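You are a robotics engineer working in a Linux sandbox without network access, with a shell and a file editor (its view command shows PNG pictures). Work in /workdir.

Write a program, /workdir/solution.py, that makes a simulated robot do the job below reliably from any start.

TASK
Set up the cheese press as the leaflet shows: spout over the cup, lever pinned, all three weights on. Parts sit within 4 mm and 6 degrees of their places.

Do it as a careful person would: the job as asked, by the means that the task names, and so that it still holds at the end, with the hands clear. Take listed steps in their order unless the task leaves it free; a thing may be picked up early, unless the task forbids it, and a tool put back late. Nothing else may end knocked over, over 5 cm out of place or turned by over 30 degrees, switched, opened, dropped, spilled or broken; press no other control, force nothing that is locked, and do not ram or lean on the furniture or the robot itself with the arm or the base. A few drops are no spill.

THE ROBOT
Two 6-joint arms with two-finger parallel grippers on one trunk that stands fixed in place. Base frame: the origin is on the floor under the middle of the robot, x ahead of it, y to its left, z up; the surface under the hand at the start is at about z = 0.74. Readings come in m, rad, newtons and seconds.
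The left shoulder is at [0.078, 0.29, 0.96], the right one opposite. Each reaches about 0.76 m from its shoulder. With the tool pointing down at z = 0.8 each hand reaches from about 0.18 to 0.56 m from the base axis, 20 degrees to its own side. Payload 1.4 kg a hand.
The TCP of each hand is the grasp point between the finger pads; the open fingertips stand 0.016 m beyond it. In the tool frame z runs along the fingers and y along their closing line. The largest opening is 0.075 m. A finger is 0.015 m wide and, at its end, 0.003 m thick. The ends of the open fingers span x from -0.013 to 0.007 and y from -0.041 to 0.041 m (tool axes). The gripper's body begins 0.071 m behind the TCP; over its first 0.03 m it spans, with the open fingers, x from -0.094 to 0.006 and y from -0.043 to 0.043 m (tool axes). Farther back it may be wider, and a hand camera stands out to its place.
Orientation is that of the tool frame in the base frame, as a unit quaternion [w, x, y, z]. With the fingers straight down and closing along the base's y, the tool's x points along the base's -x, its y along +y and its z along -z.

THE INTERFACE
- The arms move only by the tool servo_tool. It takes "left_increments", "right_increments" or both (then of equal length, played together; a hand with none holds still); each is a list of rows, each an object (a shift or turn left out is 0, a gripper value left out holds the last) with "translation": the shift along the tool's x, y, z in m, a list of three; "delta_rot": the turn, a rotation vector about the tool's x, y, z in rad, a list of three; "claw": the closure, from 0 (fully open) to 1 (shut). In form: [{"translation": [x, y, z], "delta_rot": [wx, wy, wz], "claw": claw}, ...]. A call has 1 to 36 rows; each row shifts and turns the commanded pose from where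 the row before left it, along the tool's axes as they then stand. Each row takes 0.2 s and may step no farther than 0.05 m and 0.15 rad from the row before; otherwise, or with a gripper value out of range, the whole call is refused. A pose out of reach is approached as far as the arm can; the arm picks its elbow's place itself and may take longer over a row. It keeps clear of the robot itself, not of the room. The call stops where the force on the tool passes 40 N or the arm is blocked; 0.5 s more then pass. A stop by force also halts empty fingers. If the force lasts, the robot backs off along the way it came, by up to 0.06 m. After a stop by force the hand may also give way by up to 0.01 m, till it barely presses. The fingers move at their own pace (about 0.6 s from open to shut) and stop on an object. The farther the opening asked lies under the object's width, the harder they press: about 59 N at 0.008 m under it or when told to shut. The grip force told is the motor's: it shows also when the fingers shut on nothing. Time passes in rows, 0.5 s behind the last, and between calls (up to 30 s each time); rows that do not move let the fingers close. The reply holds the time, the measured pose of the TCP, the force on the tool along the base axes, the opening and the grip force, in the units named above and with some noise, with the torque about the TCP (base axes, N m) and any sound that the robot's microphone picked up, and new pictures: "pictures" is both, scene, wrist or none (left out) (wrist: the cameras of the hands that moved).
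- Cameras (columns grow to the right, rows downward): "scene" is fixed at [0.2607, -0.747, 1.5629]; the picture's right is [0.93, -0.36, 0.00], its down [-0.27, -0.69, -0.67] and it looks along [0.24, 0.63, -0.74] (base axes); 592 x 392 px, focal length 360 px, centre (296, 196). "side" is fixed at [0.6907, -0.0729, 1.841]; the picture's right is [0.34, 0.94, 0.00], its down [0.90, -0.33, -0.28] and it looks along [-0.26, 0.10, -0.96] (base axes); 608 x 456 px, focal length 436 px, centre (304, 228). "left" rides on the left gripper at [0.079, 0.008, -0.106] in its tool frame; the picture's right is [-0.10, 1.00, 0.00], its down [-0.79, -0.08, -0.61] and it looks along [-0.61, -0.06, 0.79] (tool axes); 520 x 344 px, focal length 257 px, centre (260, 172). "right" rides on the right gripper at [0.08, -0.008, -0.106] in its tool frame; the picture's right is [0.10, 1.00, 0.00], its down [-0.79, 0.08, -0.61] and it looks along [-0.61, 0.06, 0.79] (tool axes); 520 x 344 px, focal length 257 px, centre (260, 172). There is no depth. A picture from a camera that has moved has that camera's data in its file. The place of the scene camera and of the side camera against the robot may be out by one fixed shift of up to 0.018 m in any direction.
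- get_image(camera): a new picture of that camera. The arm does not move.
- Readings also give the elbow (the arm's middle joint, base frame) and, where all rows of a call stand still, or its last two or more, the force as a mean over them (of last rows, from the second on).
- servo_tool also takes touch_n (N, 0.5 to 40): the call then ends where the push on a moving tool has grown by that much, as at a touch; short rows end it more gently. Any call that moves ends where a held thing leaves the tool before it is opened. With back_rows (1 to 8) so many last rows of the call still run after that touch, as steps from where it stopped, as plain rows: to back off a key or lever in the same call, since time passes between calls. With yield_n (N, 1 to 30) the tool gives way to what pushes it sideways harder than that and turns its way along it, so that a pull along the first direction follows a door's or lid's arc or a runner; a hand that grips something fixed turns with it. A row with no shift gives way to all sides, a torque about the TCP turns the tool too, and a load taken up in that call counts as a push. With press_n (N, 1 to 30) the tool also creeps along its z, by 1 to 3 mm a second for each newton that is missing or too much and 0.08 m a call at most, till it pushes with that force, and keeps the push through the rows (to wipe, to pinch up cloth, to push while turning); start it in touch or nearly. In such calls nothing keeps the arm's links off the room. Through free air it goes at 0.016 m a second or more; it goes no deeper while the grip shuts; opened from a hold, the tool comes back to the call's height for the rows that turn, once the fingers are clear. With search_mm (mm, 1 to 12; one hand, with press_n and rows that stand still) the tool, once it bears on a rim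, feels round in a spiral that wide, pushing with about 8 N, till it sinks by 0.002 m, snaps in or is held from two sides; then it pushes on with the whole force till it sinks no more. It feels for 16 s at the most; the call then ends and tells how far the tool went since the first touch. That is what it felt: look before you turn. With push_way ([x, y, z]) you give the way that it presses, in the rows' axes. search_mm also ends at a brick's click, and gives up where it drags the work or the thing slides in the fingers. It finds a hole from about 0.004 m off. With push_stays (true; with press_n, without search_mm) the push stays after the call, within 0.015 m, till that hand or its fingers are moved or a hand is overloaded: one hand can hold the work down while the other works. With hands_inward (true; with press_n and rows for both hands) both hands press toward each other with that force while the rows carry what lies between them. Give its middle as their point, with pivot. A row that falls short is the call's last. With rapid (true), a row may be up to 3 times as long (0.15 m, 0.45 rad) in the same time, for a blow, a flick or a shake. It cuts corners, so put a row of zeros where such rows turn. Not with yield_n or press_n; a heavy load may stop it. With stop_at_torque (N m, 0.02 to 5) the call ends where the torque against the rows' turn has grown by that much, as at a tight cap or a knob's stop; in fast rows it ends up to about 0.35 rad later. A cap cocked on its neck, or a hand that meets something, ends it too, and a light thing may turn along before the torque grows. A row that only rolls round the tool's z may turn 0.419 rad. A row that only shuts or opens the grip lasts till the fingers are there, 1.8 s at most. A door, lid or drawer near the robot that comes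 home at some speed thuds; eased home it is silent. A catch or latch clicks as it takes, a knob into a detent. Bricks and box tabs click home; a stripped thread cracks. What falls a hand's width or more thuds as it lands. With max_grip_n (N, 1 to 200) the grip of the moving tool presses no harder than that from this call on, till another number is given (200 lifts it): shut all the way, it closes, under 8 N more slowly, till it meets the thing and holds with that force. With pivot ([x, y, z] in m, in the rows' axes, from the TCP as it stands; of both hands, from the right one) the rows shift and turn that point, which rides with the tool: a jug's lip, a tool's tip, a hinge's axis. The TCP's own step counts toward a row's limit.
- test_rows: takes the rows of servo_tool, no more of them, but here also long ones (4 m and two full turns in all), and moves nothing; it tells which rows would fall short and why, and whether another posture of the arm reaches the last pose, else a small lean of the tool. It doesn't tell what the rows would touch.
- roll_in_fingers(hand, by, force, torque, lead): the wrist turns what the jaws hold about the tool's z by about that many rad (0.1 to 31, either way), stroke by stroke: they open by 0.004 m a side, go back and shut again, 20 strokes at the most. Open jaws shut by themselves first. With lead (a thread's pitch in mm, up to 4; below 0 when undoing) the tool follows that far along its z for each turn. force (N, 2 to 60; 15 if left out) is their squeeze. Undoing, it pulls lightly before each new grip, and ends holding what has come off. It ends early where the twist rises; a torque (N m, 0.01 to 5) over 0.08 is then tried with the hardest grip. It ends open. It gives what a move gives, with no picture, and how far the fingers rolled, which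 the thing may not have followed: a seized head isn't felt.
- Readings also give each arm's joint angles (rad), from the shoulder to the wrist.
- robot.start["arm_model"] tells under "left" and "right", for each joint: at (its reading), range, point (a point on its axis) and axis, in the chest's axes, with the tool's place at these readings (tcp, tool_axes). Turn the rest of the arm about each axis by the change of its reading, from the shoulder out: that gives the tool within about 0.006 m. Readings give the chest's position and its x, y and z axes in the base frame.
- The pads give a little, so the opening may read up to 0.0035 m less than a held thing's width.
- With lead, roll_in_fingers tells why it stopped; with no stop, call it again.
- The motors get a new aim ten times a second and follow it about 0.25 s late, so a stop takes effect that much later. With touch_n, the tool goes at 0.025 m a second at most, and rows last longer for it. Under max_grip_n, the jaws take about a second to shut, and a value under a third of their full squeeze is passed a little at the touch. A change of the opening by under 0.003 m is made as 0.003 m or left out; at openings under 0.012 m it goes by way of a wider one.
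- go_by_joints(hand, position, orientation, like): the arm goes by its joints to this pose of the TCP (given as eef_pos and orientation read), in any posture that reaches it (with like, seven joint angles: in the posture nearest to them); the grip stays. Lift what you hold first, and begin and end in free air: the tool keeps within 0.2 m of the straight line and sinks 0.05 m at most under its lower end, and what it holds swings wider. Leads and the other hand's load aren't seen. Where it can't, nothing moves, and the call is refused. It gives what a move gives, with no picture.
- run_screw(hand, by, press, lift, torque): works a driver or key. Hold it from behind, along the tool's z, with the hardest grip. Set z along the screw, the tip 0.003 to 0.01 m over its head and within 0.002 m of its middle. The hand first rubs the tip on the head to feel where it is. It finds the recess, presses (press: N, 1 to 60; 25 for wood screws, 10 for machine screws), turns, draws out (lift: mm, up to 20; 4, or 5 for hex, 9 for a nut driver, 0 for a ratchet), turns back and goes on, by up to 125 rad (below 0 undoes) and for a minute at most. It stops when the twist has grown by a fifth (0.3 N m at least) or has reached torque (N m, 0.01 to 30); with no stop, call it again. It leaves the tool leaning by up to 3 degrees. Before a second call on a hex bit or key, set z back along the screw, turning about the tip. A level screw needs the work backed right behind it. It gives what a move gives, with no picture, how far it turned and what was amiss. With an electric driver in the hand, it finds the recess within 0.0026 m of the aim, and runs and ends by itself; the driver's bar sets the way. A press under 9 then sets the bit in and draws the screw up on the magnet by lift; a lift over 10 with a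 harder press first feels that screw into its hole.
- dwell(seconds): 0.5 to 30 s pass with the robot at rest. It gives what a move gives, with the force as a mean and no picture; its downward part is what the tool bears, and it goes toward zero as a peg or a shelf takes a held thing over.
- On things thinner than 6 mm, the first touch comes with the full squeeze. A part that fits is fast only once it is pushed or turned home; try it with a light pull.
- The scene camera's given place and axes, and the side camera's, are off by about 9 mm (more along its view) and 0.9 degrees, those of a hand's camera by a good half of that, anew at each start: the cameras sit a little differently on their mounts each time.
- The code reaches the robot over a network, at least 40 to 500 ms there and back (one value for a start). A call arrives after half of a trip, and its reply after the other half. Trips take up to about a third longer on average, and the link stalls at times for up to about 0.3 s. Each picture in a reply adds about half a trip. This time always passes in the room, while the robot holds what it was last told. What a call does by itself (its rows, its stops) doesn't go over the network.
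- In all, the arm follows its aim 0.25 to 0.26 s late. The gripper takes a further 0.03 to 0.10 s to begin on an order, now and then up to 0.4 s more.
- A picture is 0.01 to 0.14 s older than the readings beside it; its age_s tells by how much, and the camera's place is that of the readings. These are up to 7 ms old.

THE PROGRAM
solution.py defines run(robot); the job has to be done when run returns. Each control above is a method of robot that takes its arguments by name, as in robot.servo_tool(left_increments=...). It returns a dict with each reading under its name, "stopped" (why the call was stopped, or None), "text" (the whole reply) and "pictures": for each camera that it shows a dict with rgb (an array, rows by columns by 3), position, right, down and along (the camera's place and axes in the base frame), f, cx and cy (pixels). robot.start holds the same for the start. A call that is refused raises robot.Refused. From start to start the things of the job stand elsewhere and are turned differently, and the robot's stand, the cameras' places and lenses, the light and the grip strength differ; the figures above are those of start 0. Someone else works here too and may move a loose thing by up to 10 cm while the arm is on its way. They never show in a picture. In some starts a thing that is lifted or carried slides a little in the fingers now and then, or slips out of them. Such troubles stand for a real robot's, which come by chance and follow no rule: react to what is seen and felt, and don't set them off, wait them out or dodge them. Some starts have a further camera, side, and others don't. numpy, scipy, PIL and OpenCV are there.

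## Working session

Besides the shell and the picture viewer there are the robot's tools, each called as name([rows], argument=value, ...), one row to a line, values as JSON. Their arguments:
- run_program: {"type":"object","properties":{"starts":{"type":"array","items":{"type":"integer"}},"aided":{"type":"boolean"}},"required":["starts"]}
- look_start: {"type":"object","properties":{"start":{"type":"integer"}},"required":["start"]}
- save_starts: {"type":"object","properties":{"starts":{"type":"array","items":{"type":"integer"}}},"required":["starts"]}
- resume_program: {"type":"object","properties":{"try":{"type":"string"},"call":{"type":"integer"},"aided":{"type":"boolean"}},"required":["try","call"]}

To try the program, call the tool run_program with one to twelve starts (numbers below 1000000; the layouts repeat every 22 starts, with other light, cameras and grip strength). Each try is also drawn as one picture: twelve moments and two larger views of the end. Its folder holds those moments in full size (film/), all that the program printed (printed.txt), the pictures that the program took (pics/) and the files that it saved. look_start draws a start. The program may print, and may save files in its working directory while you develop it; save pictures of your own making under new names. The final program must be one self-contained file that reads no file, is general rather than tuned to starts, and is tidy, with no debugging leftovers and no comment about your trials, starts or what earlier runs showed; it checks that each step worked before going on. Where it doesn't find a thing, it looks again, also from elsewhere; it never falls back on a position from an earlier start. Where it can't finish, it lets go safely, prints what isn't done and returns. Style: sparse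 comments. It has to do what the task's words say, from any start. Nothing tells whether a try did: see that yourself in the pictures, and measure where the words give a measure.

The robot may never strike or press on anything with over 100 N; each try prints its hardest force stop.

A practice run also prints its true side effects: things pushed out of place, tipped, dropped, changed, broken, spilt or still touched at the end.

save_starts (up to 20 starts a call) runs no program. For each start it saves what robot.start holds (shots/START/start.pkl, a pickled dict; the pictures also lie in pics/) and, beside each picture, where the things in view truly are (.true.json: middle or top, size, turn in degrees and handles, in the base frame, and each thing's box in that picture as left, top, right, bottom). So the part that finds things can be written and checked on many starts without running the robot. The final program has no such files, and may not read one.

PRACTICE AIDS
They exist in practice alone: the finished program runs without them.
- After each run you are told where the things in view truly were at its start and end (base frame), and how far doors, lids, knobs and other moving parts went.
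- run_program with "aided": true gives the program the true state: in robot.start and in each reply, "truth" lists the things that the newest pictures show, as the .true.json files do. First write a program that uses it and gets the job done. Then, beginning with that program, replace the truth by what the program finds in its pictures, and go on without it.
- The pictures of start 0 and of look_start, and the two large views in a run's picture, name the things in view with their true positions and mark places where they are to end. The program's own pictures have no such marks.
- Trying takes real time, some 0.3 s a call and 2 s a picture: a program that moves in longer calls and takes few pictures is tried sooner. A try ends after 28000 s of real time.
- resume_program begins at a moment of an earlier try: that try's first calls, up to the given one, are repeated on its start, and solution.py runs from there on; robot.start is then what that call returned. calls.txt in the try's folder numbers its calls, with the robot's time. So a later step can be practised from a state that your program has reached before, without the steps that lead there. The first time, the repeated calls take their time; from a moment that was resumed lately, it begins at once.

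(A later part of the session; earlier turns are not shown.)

```bash
cd /workdir; cat src/a_geometry.py src/b_shapes.py
```

```text
"""Assembles the cheese press with two arms, guided by the hand cameras."""
import functools
import itertools
import math
from collections import namedtuple
from contextlib import suppress

import cv2
import numpy as np
from scipy.sparse.csgraph import dijkstra
from scipy.spatial import ConvexHull
from scipy.spatial.distance import cdist
from scipy.spatial.transform import Rotation

MM = 1e-3
DEG = math.pi / 180
TABLE = 0.74
UP = np.array([0.0, 0.0, 1.0])
EYE = np.eye(4)
norm = np.linalg.norm


class Trouble(Exception):
    """A step did not work out."""


# ---------------------------------------------------------------- geometry

def rot(axis, angle):
    """Poses that turn about a coordinate axis; angle may be an array."""
    angle = np.asarray(angle, float)
    T = np.zeros(angle.shape + (4, 4))
    a, b = (axis + 1) % 3, (axis + 2) % 3
    T[..., axis, axis] = T[..., 3, 3] = 1
    T[..., a, a] = T[..., b, b] = np.cos(angle)
    T[..., b, a] = np.sin(angle)
    T[..., a, b] = -T[..., b, a]
    return T


def pose(p=(0, 0, 0), R=None):
    p = np.asarray(p, float)
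    R = np.eye(3) if R is None else R
    T = np.zeros(np.broadcast_shapes(p.shape[:-1], R.shape[:-2]) + (4, 4))
    T[..., :3, :3], T[..., :3, 3], T[..., 3, 3] = R, p, 1
    return T


def shift(x=0.0, y=0.0, z=0.0):
    return pose((x * MM, y * MM, z * MM))


def inv(T):
    R = np.swapaxes(T[..., :3, :3], -1, -2)
    return pose(-(R @ T[..., :3, 3:])[..., 0], R)


def apply(T, P):
    if T.ndim == 2:
        return P @ T[:3, :3].T + T[:3, 3]
    return P @ np.swapaxes(T[..., :3, :3], -1, -2) + T[..., None, :3, 3]


def nudge(twist):
    twist = np.asarray(twist, float)
    return pose(twist[..., :3], Rotation.from_rotvec(twist[..., 3:].copy()).as_matrix())


def twist_of(T):
    return np.concatenate([T[..., :3, 3], Rotation.from_matrix(T[..., :3, :3].copy()).as_rotvec()], -1)


def turn_of(T):
    return np.arccos(np.clip((T[..., 0, 0] + T[..., 1, 1] + T[..., 2, 2] - 1) / 2, -1, 1))


def skew(v):
    K = np.zeros(np.shape(v)[:-1] + (3, 3))
    K[..., 0, 1], K[..., 0, 2], K[..., 1, 2] = -v[..., 2], v[..., 1], -v[..., 0]
    return K - np.swapaxes(K, -1, -2)


def adjoint(T):
    A = np.zeros((6, 6))
    A[:3, :3] = A[3:, 3:] = T[:3, :3]
    A[:3, 3:] = skew(T[:3, 3]) @ T[:3, :3]
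    return A


def unit(v):
    return v / (norm(v, axis=-1, keepdims=True) + 1e-12)


def grid(*axes):
    return np.stack(np.meshgrid(*axes, indexing='ij'), -1).reshape(-1, len(axes)).astype(float)


def between(A, B, n):
    """Poses on the straight way from A to B, without A."""
    return A @ nudge(np.outer(np.arange(1, n + 1) / n, twist_of(inv(A) @ B)))


# -------------------------------------------------------------- kinematics

HALF = math.pi / 2
LOW = np.array([-2.583, -1.536, 0.24, -1.536, 0.035, -2.059])
HIGH = np.array([3.019, 2.059, 3.054, 1.536, 3.107, 2.059])
UPPER, FORE, BEND, DROP = 0.264, math.hypot(0.245, 0.06), math.atan2(0.245, 0.06), 0.074
DOWN = rot(1, math.pi)
FLANGE = DOWN @ shift(44, 0, 166.3)


def heading(yaw, pitch, roll=0.0):
    """A tool pointing down, pitched forward and yawed, then rolled about its fingers; in degrees."""
    return rot(2, yaw * DEG) @ rot(1, -pitch * DEG) @ DOWN @ rot(2, roll * DEG)


def chain(side, q):
    """The six link frames and the tool frame."""
    q = np.moveaxis(np.asarray(q, float), -1, 0)
    steps = [(shift(60, -300 * side, 960), rot(2, side * q[0])), (shift(20), rot(1, q[1])),
             (shift(z=264), rot(1, q[2] - HALF)), (shift(245, 0, 60), rot(1, q[3] - HALF)),
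             (shift(z=-74), rot(0, -side * (q[4] - HALF))), (EYE, rot(2, -side * q[5]))]
    frames, T = [], EYE
    for offset, turn in steps:
        T = T @ offset @ turn
        frames.append(T)
    return frames + [T @ FLANGE]


def joints_for(side, T):
    """Inverse kinematics; NaN where the pose is too far away."""
    W = T @ inv(FLANGE)
    w = W[..., :3, 3] - [0.06, -0.3 * side, 0.96]
    azimuth = np.arctan2(w[..., 1], w[..., 0])
    M = rot(2, -azimuth)[..., :3, :3] @ W[..., :3, :3]
    sway = np.arcsin(np.clip(-M[..., 1, 2], -1, 1))
    pitch = np.arctan2(M[..., 0, 2], M[..., 2, 2])
    roll = np.arctan2(M[..., 1, 0], M[..., 1, 1])
    r = np.hypot(w[..., 0], w[..., 1]) - 0.02 + DROP * np.sin(pitch)
    z = w[..., 2] + DROP * np.cos(pitch)
    k = (r * r + z * z - UPPER ** 2 - FORE ** 2) / (2 * UPPER * FORE)
    k = np.where(np.abs(k) < 1, k, np.nan)
    fold = np.arccos(k)
    shoulder = np.arctan2(r, z) - np.arctan2(FORE * np.sin(fold), UPPER + FORE * k)
    elbow = fold - BEND + HALF
    return np.stack([side * azimuth, shoulder, elbow, pitch - shoulder - elbow + math.pi,
                     HALF - side * sway, -side * roll], -1)


def hinges(side):
    return zip((2, 1, 1, 1, 0, 2), (side, 1, 1, 1, -side, -side))


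def jacobian(side, frames):
    """Twist of the tool, in its own frame, for each joint."""
    back = inv(frames[6])
    return np.stack([sign * adjoint(back @ T)[:, 3 + axis] for T, (axis, sign) in zip(frames, hinges(side))], 1)


def twisting(side, frames, force, point, link=6):
    """The torque that a force at a point of some link puts on each joint."""
    at = frames[link][..., :3, :] @ np.r_[point, 1]
    return np.stack([(j <= link) * sign * (np.cross(at - T[..., :3, 3], force) * T[..., :3, axis]).sum(-1)
                     for j, (T, (axis, sign)) in enumerate(zip(frames, hinges(side)))], -1)


def slack(q):
    """Distance from the nearest joint limit, the stretched elbow or the wrist's singularity."""
    room = np.minimum(q - LOW, HIGH - q) - [0, 0, 0.1, 0, 0.2, 0]
    return np.nan_to_num(room.min(-1), nan=-1.0)


# ------------------------------------------------------------ shapes, in mm

GREEN, PALE, RED, BRASS, BLACK, WHITE, BLUE, DARK, HIDDEN, STEEL = range(10)
STEP = 2.5 * MM
ALONG_Y = rot(0, -HALF)


def stations(a, b):
    n = max(2, int(norm(b - a) / STEP))
    return a + np.outer((np.arange(n) + 0.5) / n, b - a)


def edge_rows(P, *vectors):
    """Edge samples: point, tangent and the normals of the two faces that meet there."""
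    return np.stack(np.broadcast_arrays(P, *vectors), 1)


class Solid:
    cuts = ()

    def minus(self, *cuts):
        self.cuts = cuts
        for cut in cuts:
            self.rows = np.r_[self.rows, cut.rows]
            cut.open_to(self.corners)
        return self

    def distance(self, P):
        return np.maximum.reduce([self.depth(P)] + [-cut.depth(P) for cut in self.cuts])

    def outline(self, eye):
        return []


class Block(Solid):
    """The convex hull of some corners."""

    def __init__(self, corners, tint=None):
        self.corners, self.tint = np.asarray(corners, float) * MM, tint
        planes = ConvexHull(self.corners).equations
        planes = planes[np.unique(planes.round(6) + 0.0, axis=0, return_index=True)[1]]
        self.normals, self.offsets = planes[:, :3], planes[:, 3]
        on, rows = np.abs(self.corners @ self.normals.T + self.offsets) < 1e-6, []
        for a, b in itertools.combinations(range(len(planes)), 2):
            ends = self.corners[on[:, a] & on[:, b]]
            if len(ends) > 1:
                rows.append(edge_rows(stations(ends[0], ends[-1]), unit(ends[-1] - ends[0]), *self.normals[[a, b]]))
        self.rows = np.concatenate(rows)

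    def open_to(self, corners):
        self.offsets = self.offsets - ((corners @ self.normals.T + self.offsets).max(0) < 1e-6)

    def depth(self, P):
        return (self.normals @ P.T + self.offsets[:, None]).max(0)

    def span(self, P, D, grow):
        rate = self.normals @ D.T
        rate[np.abs(rate) < 1e-9] = 1e-9
        t = (grow - self.offsets[:, None] - self.normals @ P.T) / rate
        return np.where(rate < 0, t, -9).max(0), np.where(rate > 0, t, 9).min(0)


class Round(Solid):
    """A convex solid of revolution with the profile [(radius, height), ...]."""

    def __init__(self, profile, tint=None, at=EYE):
        self.profile, self.tint, self.at, self.back = np.array(profile, float) * MM, tint, at, inv(at)
        run = unit(np.diff(self.profile, axis=0))
        self.normals = np.r_[[[0, -1]], np.c_[run[:, 1], -run[:, 0]], [[0, 1]]]
        self.offsets = -(self.normals * np.r_[self.profile[:1], self.profile]).sum(1)
        widest, rows = self.profile[:, 0].max(), []
        self.corners = apply(at, grid((-widest, widest), (-widest, widest), self.profile[[0, -1], 1]))
        for (r, z), below, above in zip(self.profile, self.normals, self.normals[1:]):
            out = rot(2, np.linspace(0, 2 * math.pi, max(14, int(6.3 * r / STEP)), endpoint=False))[:, :3, 0]
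            rows.append(edge_rows(r * out + z * UP, np.cross(UP, out),
                                  below[0] * out + below[1] * UP, above[0] * out + above[1] * UP))
        self.rows = self.placed(np.concatenate(rows))

    def placed(self, rows):
        rows = rows @ self.at[:3, :3].T
        rows[:, 0] += self.at[:3, 3]
        return rows

    def open_to(self, corners):
        z = apply(self.back, corners)[:, 2]
        self.offsets[0] -= z.min() > self.offsets[0] - 1e-6
        self.offsets[-1] -= z.max() < 1e-6 - self.offsets[-1]

    def depth(self, P):
        Q = apply(self.back, P)
        return (self.normals @ [np.hypot(Q[:, 0], Q[:, 1]), Q[:, 2]] + self.offsets[:, None]).max(0)

    def span(self, P, D, grow):
        Q, D = apply(self.back, P), D @ self.at[:3, :3]
        radius = self.profile[:, 0].min() + grow
        a = (D[:, :2] ** 2).sum(1) + 1e-12
        b = (Q[:, :2] * D[:, :2]).sum(1)
        square = b * b - a * ((Q[:, :2] ** 2).sum(1) - radius ** 2)
        root = np.sqrt(np.maximum(square, 0))
        rise = np.where(np.abs(D[:, 2]) < 1e-9, 1e-9, D[:, 2])
        u, v = (self.offsets[0] - grow - Q[:, 2]) / rise, (grow - self.offsets[-1] - Q[:, 2]) / rise
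        return (np.where(square > 0, np.maximum((-b - root) / a, np.minimum(u, v)), 9),
                np.minimum((root - b) / a, np.maximum(u, v)))

    def outline(self, eye):
        e = apply(self.back, eye)
        for (r0, z0), (r1, z1), (nr, nz) in zip(self.profile, self.profile[1:], self.normals[1:]):
            cos = (nr * r0 + nz * (z0 - e[2])) / (nr * math.hypot(e[0], e[1]) + 1e-9)
            if abs(cos) < 1 and z1 - z0 > 2.5 * MM:
                for angle in math.atan2(e[1], e[0]) + np.array([-1, 1]) * math.acos(cos):
                    out = np.array([math.cos(angle), math.sin(angle), 0])
                    a, b, n = r0 * out + z0 * UP, r1 * out + z1 * UP, nr * out + nz * UP
                    yield self.placed(edge_rows(stations(a, b), unit(b - a), n, n))


def extent(v):
    return (-v, v) if np.isscalar(v) else v


def box(x, y, z, tint=None, bevel=0.0):
    x, y, z = extent(x), extent(y), extent(z)
    if not bevel:
        return Block(grid(x, y, z), tint)
    top = grid((x[0] + bevel, x[1] - bevel), (y[0] + bevel, y[1] - bevel), z[1:])
    return Block(np.r_[grid(x, y, (z[0], z[1] - bevel)), top], tint)


def rod(radius, z, tint=None, at=EYE, bevel=(0, 0)):
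    (z0, z1), (b0, b1) = extent(z), bevel
    sides = [(radius, z0 + b0), (radius, z1 - b1)]
    return Round([(radius - b0, z0)] * bool(b0) + sides + [(radius - b1, z1)] * bool(b1), tint, at)


def scatter(P, n):
    """Picks points so that each is as far as can be from those before it."""
    order, gaps = [0], norm(P - P[0], axis=1)
    for _ in range(n - 1):
        order.append(gaps.argmax())
        gaps = np.minimum(gaps, norm(P - P[order[-1]], axis=1))
    return P[order]


class Shape:
    """A union of solids, with its edges and with points in and around it."""

    def __init__(self, *solids):
        self.solids = solids
        corners = np.concatenate([s.corners for s in solids])
        self.low, self.high = corners.min(0), corners.max(0)
        self.middle, self.radius = (self.low + self.high) / 2, norm(self.high - self.low) / 2
        self.upright = pose(-self.low[2] * UP)
        self.find_edges()
        P = np.random.default_rng(0).uniform(self.low - 8 * MM, self.high + 8 * MM, (30000, 3))
        d = self.distance(P)
        self.centre = P[d < 0].mean(0)
        self.skin = scatter(P[(d < -0.3 * MM) & (d > -3 * MM)][:1500], 300)
        self.tints = np.array([s.tint for s in solids])[np.argmin([s.distance(self.skin) for s in solids], 0)]
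        self.halo = scatter(P[(d > 4.5 * MM) & (d < 8 * MM)][:1500], 150)
        P = np.r_[self.edges[self.convex, 0], self.skin]
        self.probes = P[np.unique(np.round(P / max(5 * MM, self.radius / 14)), axis=0, return_index=True)[1]]

    def distance(self, P):
        return np.minimum.reduce([s.distance(P) for s in self.solids])

    def find_edges(self):
        E = np.concatenate([s.rows for s in self.solids])
        E = E[np.sort(np.unique(np.round(E[:, 0] / 2e-4 + 0.123), axis=0, return_index=True)[1])]
        signs = grid((-1, 1), (-1, 1))
        around = E[:, :1] + 5e-5 * signs @ np.linalg.pinv(E[:, 2:]).transpose(0, 2, 1)
        inside = (self.distance(around.reshape(-1, 3)) < 0).reshape(-1, 4)
        convex, concave = inside.sum(1) == 1, inside.sum(1) == 3
        E[:, 2:] *= np.where(convex[:, None], -signs[inside.argmax(1)], signs[inside.argmin(1)])[:, :, None]
        self.edges, self.convex = E[convex | concave], convex[convex | concave]
        self.sharp = (self.edges[:, 2] * self.edges[:, 3]).sum(1) < 0.5

    def hides(self, P, eye, grow=-0.2 * MM):
        """Whether the shape stands between each point and the eye."""
        length = norm(eye - P, axis=1)
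        D = (eye - P) / length[:, None]
        hidden = np.zeros(len(P), bool)
        for solid in self.solids:
            enter, leave = solid.span(P, D, grow)
            enter, leave = np.maximum(enter, 1.0 * MM), np.minimum(leave, length)
            hit = leave > enter
            for cut in solid.cuts if hit.any() else ():
                a, b = cut.span(P, D, 0.2 * MM)
                hit &= (a > enter) | (b < leave)
            hidden |= hit
        return hidden

    def features(self, eye):
        """Edge samples that face the eye: rows, how much each counts, and which are on the outline."""
        facing = (self.edges[:, 2:] * unit(eye - self.edges[:, :1])).sum(2)
        rim = self.convex & (facing[:, 0] * facing[:, 1] < 0)
        use = rim | self.sharp & (facing.min(1) > 0.12)
        weight = np.where(rim, 1.0, np.where(self.convex, 0.6, 0.25))
        rows = np.concatenate([self.edges[use]] + [r for s in self.solids for r in s.outline(eye)])
        more = len(rows) - use.sum()
        return rows, np.r_[weight[use], np.ones(more)], np.r_[rim[use], np.ones(more, bool)]


def fork(x, floor, top, tint, hole=None):
    prongs = [box((x - 11, x + 11), y, (floor, top), tint, bevel=2) for y in ((-17, -7.5), (7.5, 17))]
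    return [p.minus(rod(4.4, y, at=shift(x, 0, hole) @ ALONG_Y)) if hole else p
            for p, y in zip(prongs, ((-17, -7.5), (7.5, 17)))]


def studs(offset, radius, z, tint):
    return [rod(radius, z, tint, shift(x, y), (0, 1.5)) for x, y in grid((-offset, offset), (-offset, offset))]


def make_shapes():
    hexagon = [(10.6 * math.sin(a), y, 10.6 * math.cos(a)) for a in np.arange(6) * 60 * DEG for y in (-33, -9)]
    return {
        'base': Shape(
            box(135, 80, (18, 47.6), PALE).minus(box((78.25, 101.75), 17.7, (24, 47.6))),
            box((-107, -73), 23, (47.6, 139.7), PALE), box((-101, -79), 17, (139.7, 166), PALE),
            *fork(-90, 166, 208, PALE, hole=187), *studs(46.2, 4, (47.6, 54.6), BRASS),
            box((-129.5, -94.5), 85, (0, 18), RED), box((94.5, 129.5), 85, (0, 18), RED),
            box(36, (-148, -70), (0, 5.5), RED),
            rod(31.5, (5.5, 9.7), BRASS, shift(0, -113)).minus(rod(27.3, (5.5, 9.7), at=shift(0, -113)))),
        'cup': Shape(Round([(25, 0), (27, 33.7)], BLUE).minus(Round([(23.3, 5), (25, 33.7)]))),
        'pan': Shape(
            rod(60.3, (0, 19.1), STEEL).minus(rod(58, (2.9, 19.1))),
            box(10, (-100.3, -59), (2, 11), STEEL).minus(box(8.5, (-100.3, -59), (3.5, 11))),
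            *studs(34.2, 3, (2.9, 9), STEEL)),
        'mold': Shape(rod(44.3, (0, 58.8), WHITE).minus(rod(41.3, (37.3, 58.8)))),
        'follower': Shape(rod(38.1, (0, 11.8), RED), rod(15.9, (11.8, 33.2), RED)),
        'post': Shape(box(11, 17, (0, 23), PALE), box(17, 23, (23, 114.5), PALE),
                      box(11, 17, (114.5, 146.4), PALE), *fork(0, 146.4, 182, PALE)),
        'bar': Shape(box(118, 26, (0, 18), PALE).minus(
            box(10.7, 10.7, (0, 18)), box((-101.8, -78.2), 17.9, (0, 18)), box((78.2, 101.8), 17.9, (0, 18)))),
        'plunger': Shape(box(10, 10, (0, 44), RED), box(11, 17, (44, 53.7), RED), *fork(0, 53.7, 80, RED)),
        'lever': Shape(box(163, 7, (0, 20), RED).minus(
            rod(4.4, 7, at=shift(-146, 0, 10) @ ALONG_Y), rod(4.5, (0, 20), at=shift(145)))),
        'pin': Shape(Block(hexagon, BRASS), rod(3.9, (-9, 33), BRASS, ALONG_Y, (0, 1.5))),
        'spindle': Shape(rod(3.8, (0, 19), BRASS), rod(20, (19, 22), BRASS), rod(4.3, (22, 80), BRASS, bevel=(0, 1.5))),
        'weight': Shape(rod(26, (0, 15), BLACK, bevel=(1, 1)).minus(rod(6, (0, 15)))),
        'rack': Shape(box(96, 33, (0, 25), DARK).minus(
            box((-80, -55), 18, (2, 25)), box((-17, 6), 11.5, (2, 25)), rod(4.5, (2, 25), at=shift(62)))),
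        'leaflet': Shape(Block([(x, y + t, z) for x in (-210, 210) for y, z in ((0, 0), (151, 264)) for t in (0, 4)], WHITE)),
    }


SHAPES = make_shapes()
SHAPES['pin'].upright = shift(z=9)
SHAPES['leaflet'].halo = np.random.default_rng(0).uniform((-0.22, -0.03, 0.001), (0.22, -0.004, 0.002), (300, 3))
```

```bash
cd /workdir; cat src/c_world.py src/d_body.py
```

```text
# ----------------------------- one Kalman filter over both arms and all things

def spread(mm, degrees):
    return np.diag(np.r_[np.broadcast_to(mm, 3) * MM, np.broadcast_to(degrees, 3) * DEG] ** 2)


class Frame:
    """A pose that rides on a parent frame; six states hold its error."""

    def __init__(self, world, local, cov, parent=None):
        self.world, self.local, self.parent = world, local, parent
        self.slot = world.reserve(cov)
        world.frames.append(self)

    @property
    def pose(self):
        return self.parent.pose @ self.local if self.parent else self.local

    def sway(self):
        """Twist of this frame for each state of the filter."""
        J = adjoint(inv(self.local)) @ self.parent.sway() if self.parent else np.zeros((6, len(self.world.cov)))
        J[:, self.slot] += np.eye(6)
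        return J

    def sway_against(self, other):
        return self.sway() - adjoint(inv(self.pose) @ other.pose) @ other.sway() if other else self.sway()

    def doubt(self, other=None):
        J = self.sway_against(other)
        return J @ self.world.cov @ J.T

    def correct(self, step):
        self.local = self.local @ nudge(step[self.slot])

    def remap(self, J):
        F = np.eye(J.shape[1])
        F[self.slot] = J
        self.world.cov = F @ self.world.cov @ F.T

    def loosen(self, cov, axes=None):
        """Allows for a motion, given along the axes of another pose."""
        if axes is not None:
            A = adjoint(inv(self.pose) @ axes)
            cov = A @ cov @ A.T
        self.world.cov[self.slot, self.slot] += cov

    def attach(self, parent):
        self.remap(self.sway_against(parent))
        self.local, self.parent = inv(parent.pose) @ self.pose if parent else self.pose, parent

    def reset(self, local, cov, parent=None):
        self.world.cov[self.slot] = self.world.cov[:, self.slot] = 0
        self.world.cov[self.slot, self.slot] = cov
        self.local, self.parent = local, parent


class Thing(Frame):
    def __init__(self, world, name, kind):
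        super().__init__(world, EYE, spread(1, 1))
        self.name, self.kind, self.shape = name, kind, SHAPES[kind]
        self.known = self.fitted = False
        self.share = None
        self.turns = rot(1 if kind == 'pin' else 2, np.linspace(0, 2 * math.pi, SYMMETRY.get(kind, 1), endpoint=False))

    @property
    def middle(self):
        return apply(self.pose, self.shape.middle)

    @property
    def holder(self):
        return self.parent if isinstance(self.parent, Arm) else None

    def unsettle(self, mm, degrees):
        self.loosen(spread(mm, degrees), pose(self.middle))


LINK_MASSES = [(1, (0, 0, 0.13), 1.3), (2, (0.12, 0, 0.055), 1.0), (3, (0.02, 0, -0.05), 0.85), (6, (-0.04, 0, -0.1), 0.6)]
PLAYING, PLAY = [0, 4], np.array([0.14, 0.09]) * DEG
STIFFNESS = np.array([80, 80, 80, 10, 10, 10])
DRIFT = spread(0.85, 0.14)


class Arm(Frame):
    """The true tool frame: joint offsets, backlash, sag, a shifted and leaning foot, and a drifting rest."""

    def __init__(self, world, name, start):
        super().__init__(world, EYE, DRIFT)
        self.name, self.side = name, 1 if name == 'right' else -1
        self.play, self.held, self.q = np.zeros(2), None, None
        frames = chain(self.side, np.delete(start[name + '_joint angles'], 2))
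        self.foot, self.rest = pose(frames[0][:3, 3]), self.torques(frames)
        self.errors = np.r_[np.zeros(6), PLAY * 0.75, 0.8e-3, 0.4e-3, 4e-3, 0, 0, 0, 0, -0.5 * DEG, 0]
        L = np.diag(np.r_[np.array([0.5, 0.6, 0.9, 3.8, 2.2, 3.8]) * DEG, PLAY / 3, 0.4e-3, 1.2e-3, 3e-3,
                          [6 * MM] * 3, 0.3 * DEG, 0.5 * DEG, 0])
        L[11:14, :6] = -frames[6][:3, :3] @ jacobian(self.side, frames)[:3] @ L[:6, :6]
        self.error_slot = world.reserve(L @ L.T)
        self.read(start)
        self.command, self.lead = self.reading, np.zeros(6)
        self.home = joints_for(self.side, pose((0.29, -0.44 * self.side, 1.03)) @ heading(0, 10))
        picture = start['pictures'][name]
        axes = Rotation.from_matrix(np.c_[picture['right'], picture['down'], picture['along']]).as_matrix()
        mount = inv(chain(self.side, self.q)[6]) @ pose(picture['position'], axes)
        self.camera = Frame(world, mount, spread((3.5, 3.5, 6.5), 0.35), self)
        self.lens = picture['f'], np.array([picture['cx'], picture['cy']]) - 0.5, np.array(picture['rgb'].shape[1::-1])
        logs = np.log(cv2.blur(picture['rgb'], (7, 7))[::4, ::4].reshape(-1, 3) + 4.0)
        green = logs[:, 1] - np.maximum(logs[:, 0], logs[:, 2] + 0.1)
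        self.table = np.median(logs[green > np.percentile(green, 85)], 0).astype(np.float32)

    def read(self, reply, passed=()):
        q = np.delete(reply[self.name + '_joint angles'], 2)
        frames = chain(self.side, q)
        w, x, y, z = reply[self.name + '_orientation']
        told = pose(reply[self.name + '_eef_pos'], Rotation.from_quat([x, y, z, w]).as_matrix())
        trust = np.array([3.5] * 3 + [0.7] * 3)
        J = jacobian(self.side, frames) * trust[:, None]
        q = q + np.linalg.solve(J.T @ J + np.eye(6), J.T @ (trust * twist_of(inv(frames[6]) @ told)))
        if self.q is not None:
            self.travel([np.where(np.abs(p - q) > 0.012, p, np.nan) for p in passed] + [q])
        self.q, self.width = q, reply[self.name + '_width']
        self.reading = chain(self.side, q)[6]
        self.refresh()

    def travel(self, path):
        last, length = self.q, 0.0
        for q in path:
            q = np.where(np.isnan(q), last, q)
            self.play = np.clip(self.play - (q - last)[PLAYING] / PLAY, -1, 1)
            last, length = q, length + norm(q - last)
        keep = math.exp(-length / 1.5)
        self.local = nudge(keep * twist_of(self.local))
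        self.world.cov[self.slot] *= keep
        self.world.cov[:, self.slot] *= keep
        self.loosen((1 - keep ** 2) * DRIFT + spread(0.12, 0.03))

    def load(self, frames):
        """The torques that bear the held thing."""
        if not self.held:
            return np.zeros(6)
        return twisting(self.side, frames, 9.81 * MASS[self.held.kind] * UP, apply(self.held.local, self.held.shape.centre))

    def torques(self, frames):
        """Gravity's torque on the three joints that bear most of it."""
        own = sum(twisting(self.side, frames, -9.81 * mass * UP, at, link) for link, at, mass in LINK_MASSES)
        return (own - self.load(frames))[1:4]

    def aim(self, q, force=np.zeros(3), point=np.zeros(3)):
        """The pose to command so that the soft joints come to q, bear the load and push with a force."""
        frames = chain(self.side, q)
        return chain(self.side, q + (self.load(frames) + twisting(self.side, frames, force, point)) / STIFFNESS)[6]

    def refresh(self):
        self.gains = np.eye(6, 11)
        self.gains[PLAYING, [6, 7]] = self.play
        self.gains[[1, 2, 3], [8, 9, 10]] = self.torques(chain(self.side, self.q)) - self.rest
        self.offset = self.gains @ self.errors[:11]
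        self.lean = self.foot @ nudge(self.errors[11:]) @ inv(self.foot)
        self.links = self.frames(self.q)
        self.tool = self.links[6] @ self.local

    def frames(self, q):
        return [self.lean @ T for T in chain(self.side, q + self.offset)]

    def solve(self, T):
        """Joint readings at which the tool truly stands at T."""
        return joints_for(self.side, inv(self.lean) @ T @ inv(self.local)) - self.offset

    @property
    def emptied(self):
        return self.width < max(self.gripped - 6 * MM, self.gripped / 2)

    @property
    def parked(self):
        return np.abs(self.q - self.home).max() < 0.1

    @property
    def pose(self):
        return self.tool

    def sway(self):
        J = super().sway()
        J[:, self.error_slot] = np.c_[jacobian(self.side, self.links) @ self.gains, adjoint(inv(self.tool) @ self.foot)]
        return J

    def correct(self, step):
        super().correct(step)
        self.errors = self.errors + step[self.error_slot]
        self.refresh()


MASS = {'cup': 0.02, 'pan': 0.08, 'mold': 0.14, 'follower': 0.05, 'post': 0.09, 'bar': 0.09, 'plunger': 0.02,
        'lever': 0.05, 'pin': 0.04, 'spindle': 0.04, 'weight': 0.2}
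SYMMETRY = {'cup': 24, 'mold': 24, 'follower': 24, 'post': 2, 'bar': 2, 'plunger': 2, 'pin': 6, 'spindle': 24, 'weight': 24}
NAMES = ['base', 'leaflet', 'rack', 'cup', 'pan', 'mold', 'follower', 'post', 'bar', 'plunger', 'lever', 'pin', 'spindle',
         'weight 1', 'weight 2', 'weight 3']


class World:
    def __init__(self, start):
        self.cov, self.frames = np.zeros((0, 0)), []
        self.left, self.right = self.arms = [Arm(self, name, start) for name in ('left', 'right')]
        self.things = {name: Thing(self, name, name.split()[0]) for name in NAMES}
        self.base = self.things['base']
        self.random, self.top = np.random.default_rng(0), None

    def reserve(self, cov):
        n = len(self.cov)
        self.cov = np.pad(self.cov, (0, len(cov)))
        self.cov[n:, n:] = cov
        return slice(n, len(self.cov))

    def known(self):
        return [thing for thing in self.things.values() if thing.known]

    def other(self, arm):
        return self.left if arm is self.right else self.right

    def learn(self, frame, other, information, gradient):
        """Takes in a measurement of the frame's twist against another frame, or against the room."""
        def relative():
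            return inv(other.pose) @ frame.pose if other else frame.pose

        before, total = relative(), np.zeros(len(self.cov))
        for _ in range(4):
            J = frame.sway_against(other)
            across = self.cov @ J.T
            gain = across @ np.linalg.inv(np.eye(6) + information @ J @ across)
            step = gain @ (gradient - information @ (twist_of(inv(before) @ relative()) - J @ total)) - total
            total += step
            for each in self.frames:
                each.correct(step)
            if np.abs(step).max() < 0.004:
                break
        self.cov = self.cov - gain @ information @ across.T
        self.cov = (self.cov + self.cov.T) / 2

    def assume(self, frame, other, T, cov):
        """Takes in that the frame stands at the pose T, as nearly as cov says in its own axes."""
        information = np.linalg.inv(cov)
        self.learn(frame, other, information, information @ twist_of(inv(frame.pose) @ T))


# ------------------------------------------- the robot's own room, as spheres

def beads(a, b, radius, n):
    return np.c_[np.linspace(a, b, n), np.full(n, radius)] * MM


FINGER = Shape(Block([(7, 0, 15), (-8, 0, 13.5), (7, 2, 14), (8, 6.3, -15), (8, 0, -15), (-28, 0, -15)], BLACK),
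               Block([(8, 6.3, -15), (8, 0, -15), (-28, 0, -15), (9.5, 19.5, -51), (9.5, 19.5, -71), (9.5, 0, -71),
                      (-66, 0, -71), (-66, 19.5, -71)], BLACK), box((-94, 9), (-36, 20), (-95, -70), BLACK))
FINGER_OUTLINE = np.array([(-40, 0, -35), (-7.9, 0, 13.2), (5.2, 0, 14.7), (6.9, 2.1, 13.4), (8, 6.3, -15.1),
                           (9.7, 19.5, -51.1)]) * MM
FINGER_BEADS = np.concatenate([beads((front - r, r, z), (back + r, r, z), r, n) for z, r, front, back, n in [
    (14.5, 1.5, 6, -11, 5), (10.5, 2, 7.5, -13, 5), (5.5, 2.5, 7.5, -14, 5), (0, 3, 7.5, -18, 5), (-6, 4, 8, -23, 5),
    (-13, 5, 8, -29, 5), (-22, 6.5, 9, -36, 5), (-32, 8, 9, -45, 5), (-44, 10.5, 10, -56, 4), (-58, 13, 10, -80, 5)]])
HAND_BEADS = np.concatenate([beads((-10, y, -86), (-78, y, -86), 21, 4) for y in (-28, 0, 28)] + [
    beads((-44, 0, -112), (-44, 0, -166), 42, 3), beads((10, 0, -122), (55, 0, -116), 15, 3),
    beads((82, -7, -109), (82, 7, -109), 19, 2)])
ARM_BEADS = [(1, beads((0, 0, 0), (0, 0, 264), 46, 6)), (2, beads((20, 0, 50), (245, 0, 60), 42, 6)),
             (3, beads((0, 0, -10), (35, 0, -74), 44, 3))]
SHELF = Shape(box((-110, 160), 435, (785, 880), DARK), rod(45, (0, 1700), DARK, shift(-40)))
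HAND = np.r_[FINGER_BEADS, FINGER_BEADS * [1, -1, 1, 1], HAND_BEADS]
SPREADING = np.outer(np.repeat((0.5, -0.5, 0), (len(FINGER_BEADS), len(FINGER_BEADS), len(HAND_BEADS))), (0, 1, 0))
RADII = np.concatenate([b[:, 3] for _, b in ARM_BEADS] + [HAND[:, 3]])
LINKS, WIDEST = len(RADII) - len(HAND), 0.075


def hand_beads(T, width):
    return apply(T, HAND[:, :3] + np.multiply.outer(width, SPREADING))


def body_beads(frames, width):
    """Centres of the spheres of a whole arm; those of the links come first."""
    return np.concatenate([apply(frames[link], b[:, :3]) for link, b in ARM_BEADS] + [hand_beads(frames[6], width)], -2)


def finger_poses(T, width):
    return [T @ np.diag([1.0, side, 1, 1]) @ pose((0, width / 2, 0)) for side in (1, -1)]
```

```bash
cd /workdir; cat src/e_vision.py
```

```text
# ------------------------------------------------------------------- vision

class Eye:
    """A hand camera at some pose, and what stands in its way."""

    def __init__(self, world, arm, tool, width):
        self.world, self.arm = world, arm
        self.f, self.centre, self.size = arm.lens
        self.pose = tool @ arm.camera.local
        self.fingers = finger_poses(tool, width)
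        other = world.other(arm)
        self.beads = body_beads(other.links, other.width)

    def pixels(self, P):
        return self.centre + self.f * P[..., :2] / np.maximum(P[..., 2:], 1e-3)

    def rays(self, rows_columns):
        uv = rows_columns[:, ::-1]
        return np.c_[(uv - self.centre) / self.f, np.ones(len(uv))] @ self.pose[:3, :3].T

    def ground(self, rows_columns):
        D = self.rays(rows_columns)
        return self.pose[:2, 3] + D[:, :2] * (TABLE - self.pose[2, 3]) / np.minimum(D[:, 2:], -0.01)

    def shows(self, P, screens):
        """Indices of the points that are in the picture and not behind anything."""
        C = apply(inv(self.pose), P)
        uv, eye = self.pixels(C), self.pose[:3, 3]
        index = np.flatnonzero((C[:, 2] > 0.03) & (uv > 4).all(1) & (uv < self.size - 5).all(1))
        for shape, T, grow in screens:
            near = index[self.grazes(P[index], apply(T, shape.middle)[None], shape.radius)]
            if len(near):
                back = inv(T)
                index = np.setdiff1d(index, near[shape.hides(apply(back, P[near]), apply(back, eye), grow)], True)
        return index[~self.grazes(P[index], self.beads, RADII + 2 * MM)]

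    def grazes(self, P, centres, radii):
        eye = self.pose[:3, 3]
        ray, off = P - eye, centres - eye
        length, along = (ray * ray).sum(1)[:, None], ray @ off.T
        t = np.clip(along / length, 0, 1)
        return ((off * off).sum(1) - 2 * t * along + t * t * length < radii ** 2).any(1)

    def screens(self, without=None):
        return ([(FINGER, T, 1.2 * MM) for T in self.fingers] + [(SHELF, EYE, 0.0)]
                + [(t.shape, t.pose, 0.3 * MM) for t in self.world.known() if t is not without])

    def sight(self, shape, T, screens, most=260):
        return Sight(self, shape, T, screens + [(shape, T, -0.2 * MM)], most)


class Sight:
    """The edges of one shape that one camera should see."""

    def __init__(self, eye, shape, T, screens, most):
        self.eye, self.shape, self.T, self.screens = eye, shape, T, screens
        self.M = inv(eye.pose) @ T
        rows, weight, rim = shape.features(inv(self.M)[:3, 3])
        self.rows, self.weight, self.rim = rows, weight, rim
        stride = max(1, len(rows) // (3 * most))
        index = np.arange(0, len(rows), stride)
        index = index[eye.shows(apply(T, rows[index, 0]), screens)]
        if len(index) > most:
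            stride *= len(index) / most
            index = index[np.linspace(0, len(index) - 1, most).astype(int)]
        self.rows, self.rim = rows[index], rim[index]
        self.length = np.minimum(self.project(np.zeros(6))[3] * stride, 12)
        self.weight = weight[index] * self.length

    def motion(self, P, z):
        """Pixels of points of the shape, and how they move with its twist."""
        M = self.M @ nudge(z)
        C = apply(M, P)
        D = np.zeros((len(P), 2, 3))
        D[:, 0, 0] = D[:, 1, 1] = 1
        D[:, :, 2] = -C[:, :2] / C[:, 2:]
        D = D * (self.eye.f / C[:, 2])[:, None, None] @ M[:3, :3]
        return self.eye.pixels(C), np.concatenate([D, -D @ skew(P)], 2)

    def project(self, z):
        uv, J = self.motion(self.rows[:, 0], z)
        along = (J[:, :, :3] @ self.rows[:, 1, :, None])[..., 0]
        normal = unit(along[:, ::-1] * [-1, 1])
        out = (J[:, :, :3] @ self.rows[:, 2:].sum(1)[:, :, None])[..., 0]
        normal *= np.where((normal * out).sum(1) < 0, -1, 1)[:, None]
        return uv, normal, J, norm(along, axis=1) * STEP

    def rates(self, z):
        uv, normal, J, _ = self.project(z)
        return uv, normal, (normal[:, None] @ J)[:, 0]

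    def bare(self, z):
        """The share of the shape's surface at which the picture shows only the table."""
        P = apply(self.T @ nudge(z), self.shape.skin)
        P = P[self.eye.shows(P, self.screens[:-1])]
        u, v = self.eye.pixels(apply(inv(self.eye.pose), P)).round().astype(int).T
        return self.eye.green()[v, u].sum() / (len(P) + 25)


class View(Eye):
    """A picture that was taken."""

    def __init__(self, world, arm, picture):
        super().__init__(world, arm, arm.tool, arm.width)
        self.rgb = picture['rgb']
        self.image = cv2.GaussianBlur(self.rgb.astype(np.float32), (0, 0), 0.6)
        self.painted = None

    def labels(self):
        """The tint of each pixel, judged against the table's."""
        if self.painted is None:
            r, g, b = np.moveaxis(np.log(self.image + 4) - self.arm.table, -1, 0)
            red, blue = r - g, b - g
            grey, wood = (blue > 0.07) & (red < 0.32), (red > 0.6) | (red > 0.44) & (blue + 1.1 * red > 0.34)
            self.painted = np.select(
                [(red < 0.09) & (np.abs(blue + 0.03) < 0.15) & (g < 0.6), blue - red > 0.3, grey & (g < -0.12), grey,
                 blue + 1.1 * red < 0.05, (red > 0.32) & (g < -0.3), wood],
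                [GREEN, BLUE, BLACK, WHITE, BRASS, DARK, RED], PALE).astype(np.uint8)
        return self.painted

    def green(self):
        return cv2.erode(np.uint8(self.labels() == GREEN), np.ones((5, 5), np.uint8))

    @functools.lru_cache(5)
    def edge_maps(self):
        """Edge strength in eight directions, at three degrees of blur."""
        gx, gy = (cv2.Sobel(self.image, cv2.CV_32F, *d) / 8 for d in ((1, 0), (0, 1)))
        xx, yy, xy = (np.einsum('ijk,ijk->ij', a, b) for a, b in ((gx, gx), (gy, gy), (gx, gy)))
        power = [np.sqrt(np.maximum(c * c * xx + s * s * yy + 2 * c * s * xy, 0))
                 for c, s in ((math.cos(a), math.sin(a)) for a in np.arange(8) * math.pi / 8)]
        strength, maps = [np.clip((power[k] - 1.7 * power[k - 4] - 3) / 15, 0, 1) for k in range(8)], {}
        for r in (1, 3, 6):
            disc = cv2.getStructuringElement(cv2.MORPH_ELLIPSE, (2 * r + 1,) * 2)
            wide = [cv2.GaussianBlur(cv2.dilate(s, disc), (0, 0), 0.7 * r) for s in strength]
            layers = np.stack([m - 0.7 * cv2.blur(m, (41, 41)) for m in wide]).astype(np.float16)
            maps[r] = np.pad(layers, ((0, 0), (1, 1), (1, 1)), constant_values=0.1)
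        return maps

    def nearest_edge(self, uv, normal, reach):
        """Offset of the likeliest edge along each normal, and how clear it is."""
        d = np.arange(-reach - 1.5, reach + 1.6, 0.5)
        profile = 0
        for side in (-1, 0, 1):
            X = ((uv + side * normal[:, ::-1] * [1, -1])[:, None] + d[:, None] * normal[:, None]).astype(np.float32)
            profile = profile + cv2.remap(self.image, X[..., 0], X[..., 1], cv2.INTER_LINEAR,
                                          borderMode=cv2.BORDER_REPLICATE) / 3
        G = norm(profile[:, 4:] - profile[:, :-4], axis=2) / 2
        d, middle = d[3:-3], G[:, 1:-1]
        peak = (middle >= G[:, :-2]) & (middle > G[:, 2:]) & (middle > 4.5)
        merit = peak * np.minimum(middle, 25) * np.exp(-(d / reach) ** 2)
        i, j = np.arange(len(uv)), merit.argmax(1)
        a, b, c = G[i, j], G[i, j + 1], G[i, j + 2]
        offset = d[j] + 0.25 * np.clip((a - c) / np.minimum(a - 2 * b + c, -1e-6), -1, 1)
        return offset, (merit.max(1) > 0) * np.minimum(b / 14, 1)


def about_middle(shape, T, cov):
    """A covariance along the room's axes at the shape's middle, as one of its own twist."""
    A = adjoint(inv(T) @ pose(apply(T, shape.middle)))
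    return A @ cov @ A.T


def root(cov):
    values, vectors = np.linalg.eigh(cov)
    return vectors * np.sqrt(np.maximum(values, 0))


def anneal(sights, cov, random, tries=3000):
    """The twist within cov that lays the edges best onto those in the pictures."""
    L, total = root(cov), sum(s.weight.sum() for s in sights)
    picks = [random.choice(len(s.rows), max(1, int(160 * s.weight.sum() / total)), p=s.weight / s.weight.sum())
             for s in sights]

    def linear(x):
        for s, i in zip(sights, picks):
            uv, normal, J, _ = s.project(L @ x)
            way = np.round(np.arctan2(normal[i, 1], normal[i, 0]) * 8 / math.pi).astype(int) % 8
            yield s.eye, uv[i] - J[i] @ L @ x, way, J[i].reshape(-1, 6) @ L

    def score(X, blur):
        merit = -0.5 * (X * X).sum(1)
        for view, uv, way, J in parts:
            U = np.clip(uv + (X @ J.T).reshape(len(X), -1, 2) + 1.5, 0, view.size + 1).astype(int)
            merit += 0.6 * view.edge_maps()[blur][way, U[..., 1], U[..., 0]].sum(1, dtype=np.float32)
        return merit

    parts = list(linear(np.zeros(6)))
    J = np.concatenate([p[3] for p in parts])
    _, gain, axes = np.linalg.svd(J / math.sqrt(len(J) / 2), full_matrices=False)
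    X = 1.2 * random.standard_normal((int(tries * np.clip(gain[0] / 10, 0.2, 4)), 6))
    for blur, pixels, keep in ((6, 4, 150), (6, 3, 100), (3, 2, 60), (3, 1.5, 40), (1, 1, 20), (1, 0.6, 10)):
        if blur < 6 or gain[0] > 4:
            X = X[np.argsort(-score(X, blur))[:keep]]
            if gain[0] > 10 and blur == 3:
                parts = list(linear(X[0]))
            Y = np.repeat(X, 600 // keep, 0)
            X = np.r_[X, Y + (random.standard_normal(Y.shape) * np.minimum(pixels / (gain + 1e-9), 0.5)) @ axes]
    return L @ X[score(X, 1).argmax()]


EDGE_TRUST = 0.3


def align(sights, cov, z, mean=np.zeros(6)):
    """Refines a twist on the nearest edges; also gives its information and the share of edges found."""
    for reach in (3.5, 2.5, 2, 2):
        found = []
        for s in sights:
            uv, normal, A = s.rates(z)
            offset, clear = s.eye.nearest_edge(uv, normal, reach)
            found.append((A, offset + A @ z, clear * s.weight))
        A, target, weight = (np.concatenate(column) for column in zip(*found))
        for _ in range(3):
            miss = target - A @ z
            W = EDGE_TRUST * weight / (1 + (miss / (0.4 * reach)) ** 2) ** 2
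            information, gradient = A.T @ (A * W[:, None]), A.T @ (W * target)
            z = mean + cov @ np.linalg.solve(np.eye(6) + information @ cov, gradient - information @ mean)
    hits = weight * np.exp(-(target - A @ z) ** 2)
    return z, information, gradient, hits.sum() / sum(s.weight.sum() for s in sights)


def blur_of(sight, cov):
    """How far, in pixels, the edges may be from where they are expected."""
    A = sight.rates(np.zeros(6))[2]
    return math.sqrt(np.average(((A @ cov) * A).sum(1), weights=sight.weight))


Match = namedtuple('Match', 'share bare information gradient')


def match(view, thing, cov):
    """How a thing fits a picture near where it is expected; None if too little of it is in view."""
    sight, z = view.sight(thing.shape, thing.pose, view.screens(thing)), np.zeros(6)
    if sight.weight.sum() < 40:
        return None
    if blur_of(sight, cov) > 1.3:
        z = anneal([sight], cov, view.world.random)
        moved = view.sight(thing.shape, thing.pose @ nudge(z), sight.screens[:-1])
        if moved.weight.sum() < 40:
            return None
        sight.rows, sight.weight = moved.rows, moved.weight
    z, information, gradient, share = align([sight], cov, z)
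    return Match(share, sight.bare(z) > (0.3 if thing.kind == 'pan' else 0.06), information, gradient)


def track(view, thing, slip=None, content=0.35):
    """Updates the filter from one thing in one picture. True: seen, False: not there, None: can't tell."""
    camera = view.arm.camera
    view.pose, view.fingers = camera.pose, finger_poses(view.arm.tool, view.arm.width)
    cov = thing.doubt(camera)
    best, thing.share = match(view, thing, cov), 0.0
    if best and slip is not None and (best.bare or best.share < content):
        for scale in (0.3, 1):
            other = match(view, thing, cov + scale * slip)
            if other and not other.bare and other.share > max(0.48, 0 if best.bare else best.share + 0.08):
                thing.loosen(scale * slip)
                best = other
    if best:
        thing.share = best.share
    if not best or best.bare or best.share < 0.35:
        return False if best and best.bare else None
    floor = about_middle(thing.shape, thing.pose, spread(2.5, 1) if thing.kind in ('rack', 'leaflet') else spread(0.15, 0.06))
    damping = np.linalg.inv(np.eye(6) + best.information @ floor)
    view.world.learn(thing, camera, damping @ best.information, damping @ best.gradient)
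    return True


def finger_slip(thing):
    A = adjoint(inv(thing.local))
    return A @ spread((6, 1, 6), (3, 12, 3)) @ A.T


def regain(view, thing):
    """Looks whether a held thing has swung round between the fingers."""
    local, options = thing.local, []
    for angle in (20, -20, 40, -40, 60, -60, 85, -85):
        thing.local = rot(1, angle * DEG) @ local
        found = match(view, thing, thing.doubt(view.arm.camera) + finger_slip(thing))
        if found and not found.bare and found.share > 0.6:
            options.append((found.share, thing.local))
    thing.local = max(options, key=lambda option: option[0], default=(0, local))[1]
    if options:
        thing.loosen(finger_slip(thing))
    return bool(options) and track(view, thing)


class Jaws:
    """The outline of the open fingers, as a shape."""

    def __init__(self, width):
        rows = np.concatenate([edge_rows(stations(a, b), unit(b - a), UP, UP)
                               for a, b in zip(FINGER_OUTLINE, FINGER_OUTLINE[1:])])
        rows[:, 0, 1] += width / 2
        self.rows = np.r_[rows, rows * [1, -1, 1]]

    def features(self, eye):
        return self.rows, np.full(len(self.rows), 0.7), np.ones(len(self.rows), bool)


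def find_mount(view):
    """Learns from the fingers how the camera sits on the hand."""
    arm = view.arm
    sight = Sight(view, Jaws(arm.width), arm.tool, [], 260)
    cov = arm.doubt(arm.camera)
    z = anneal([sight], 2.5 * cov, view.world.random, 8000)
    z, information, gradient, share = align([sight], cov, z)
    if share > 0.6:
        view.world.learn(arm, arm.camera, information, gradient)
    return share > 0.6
```

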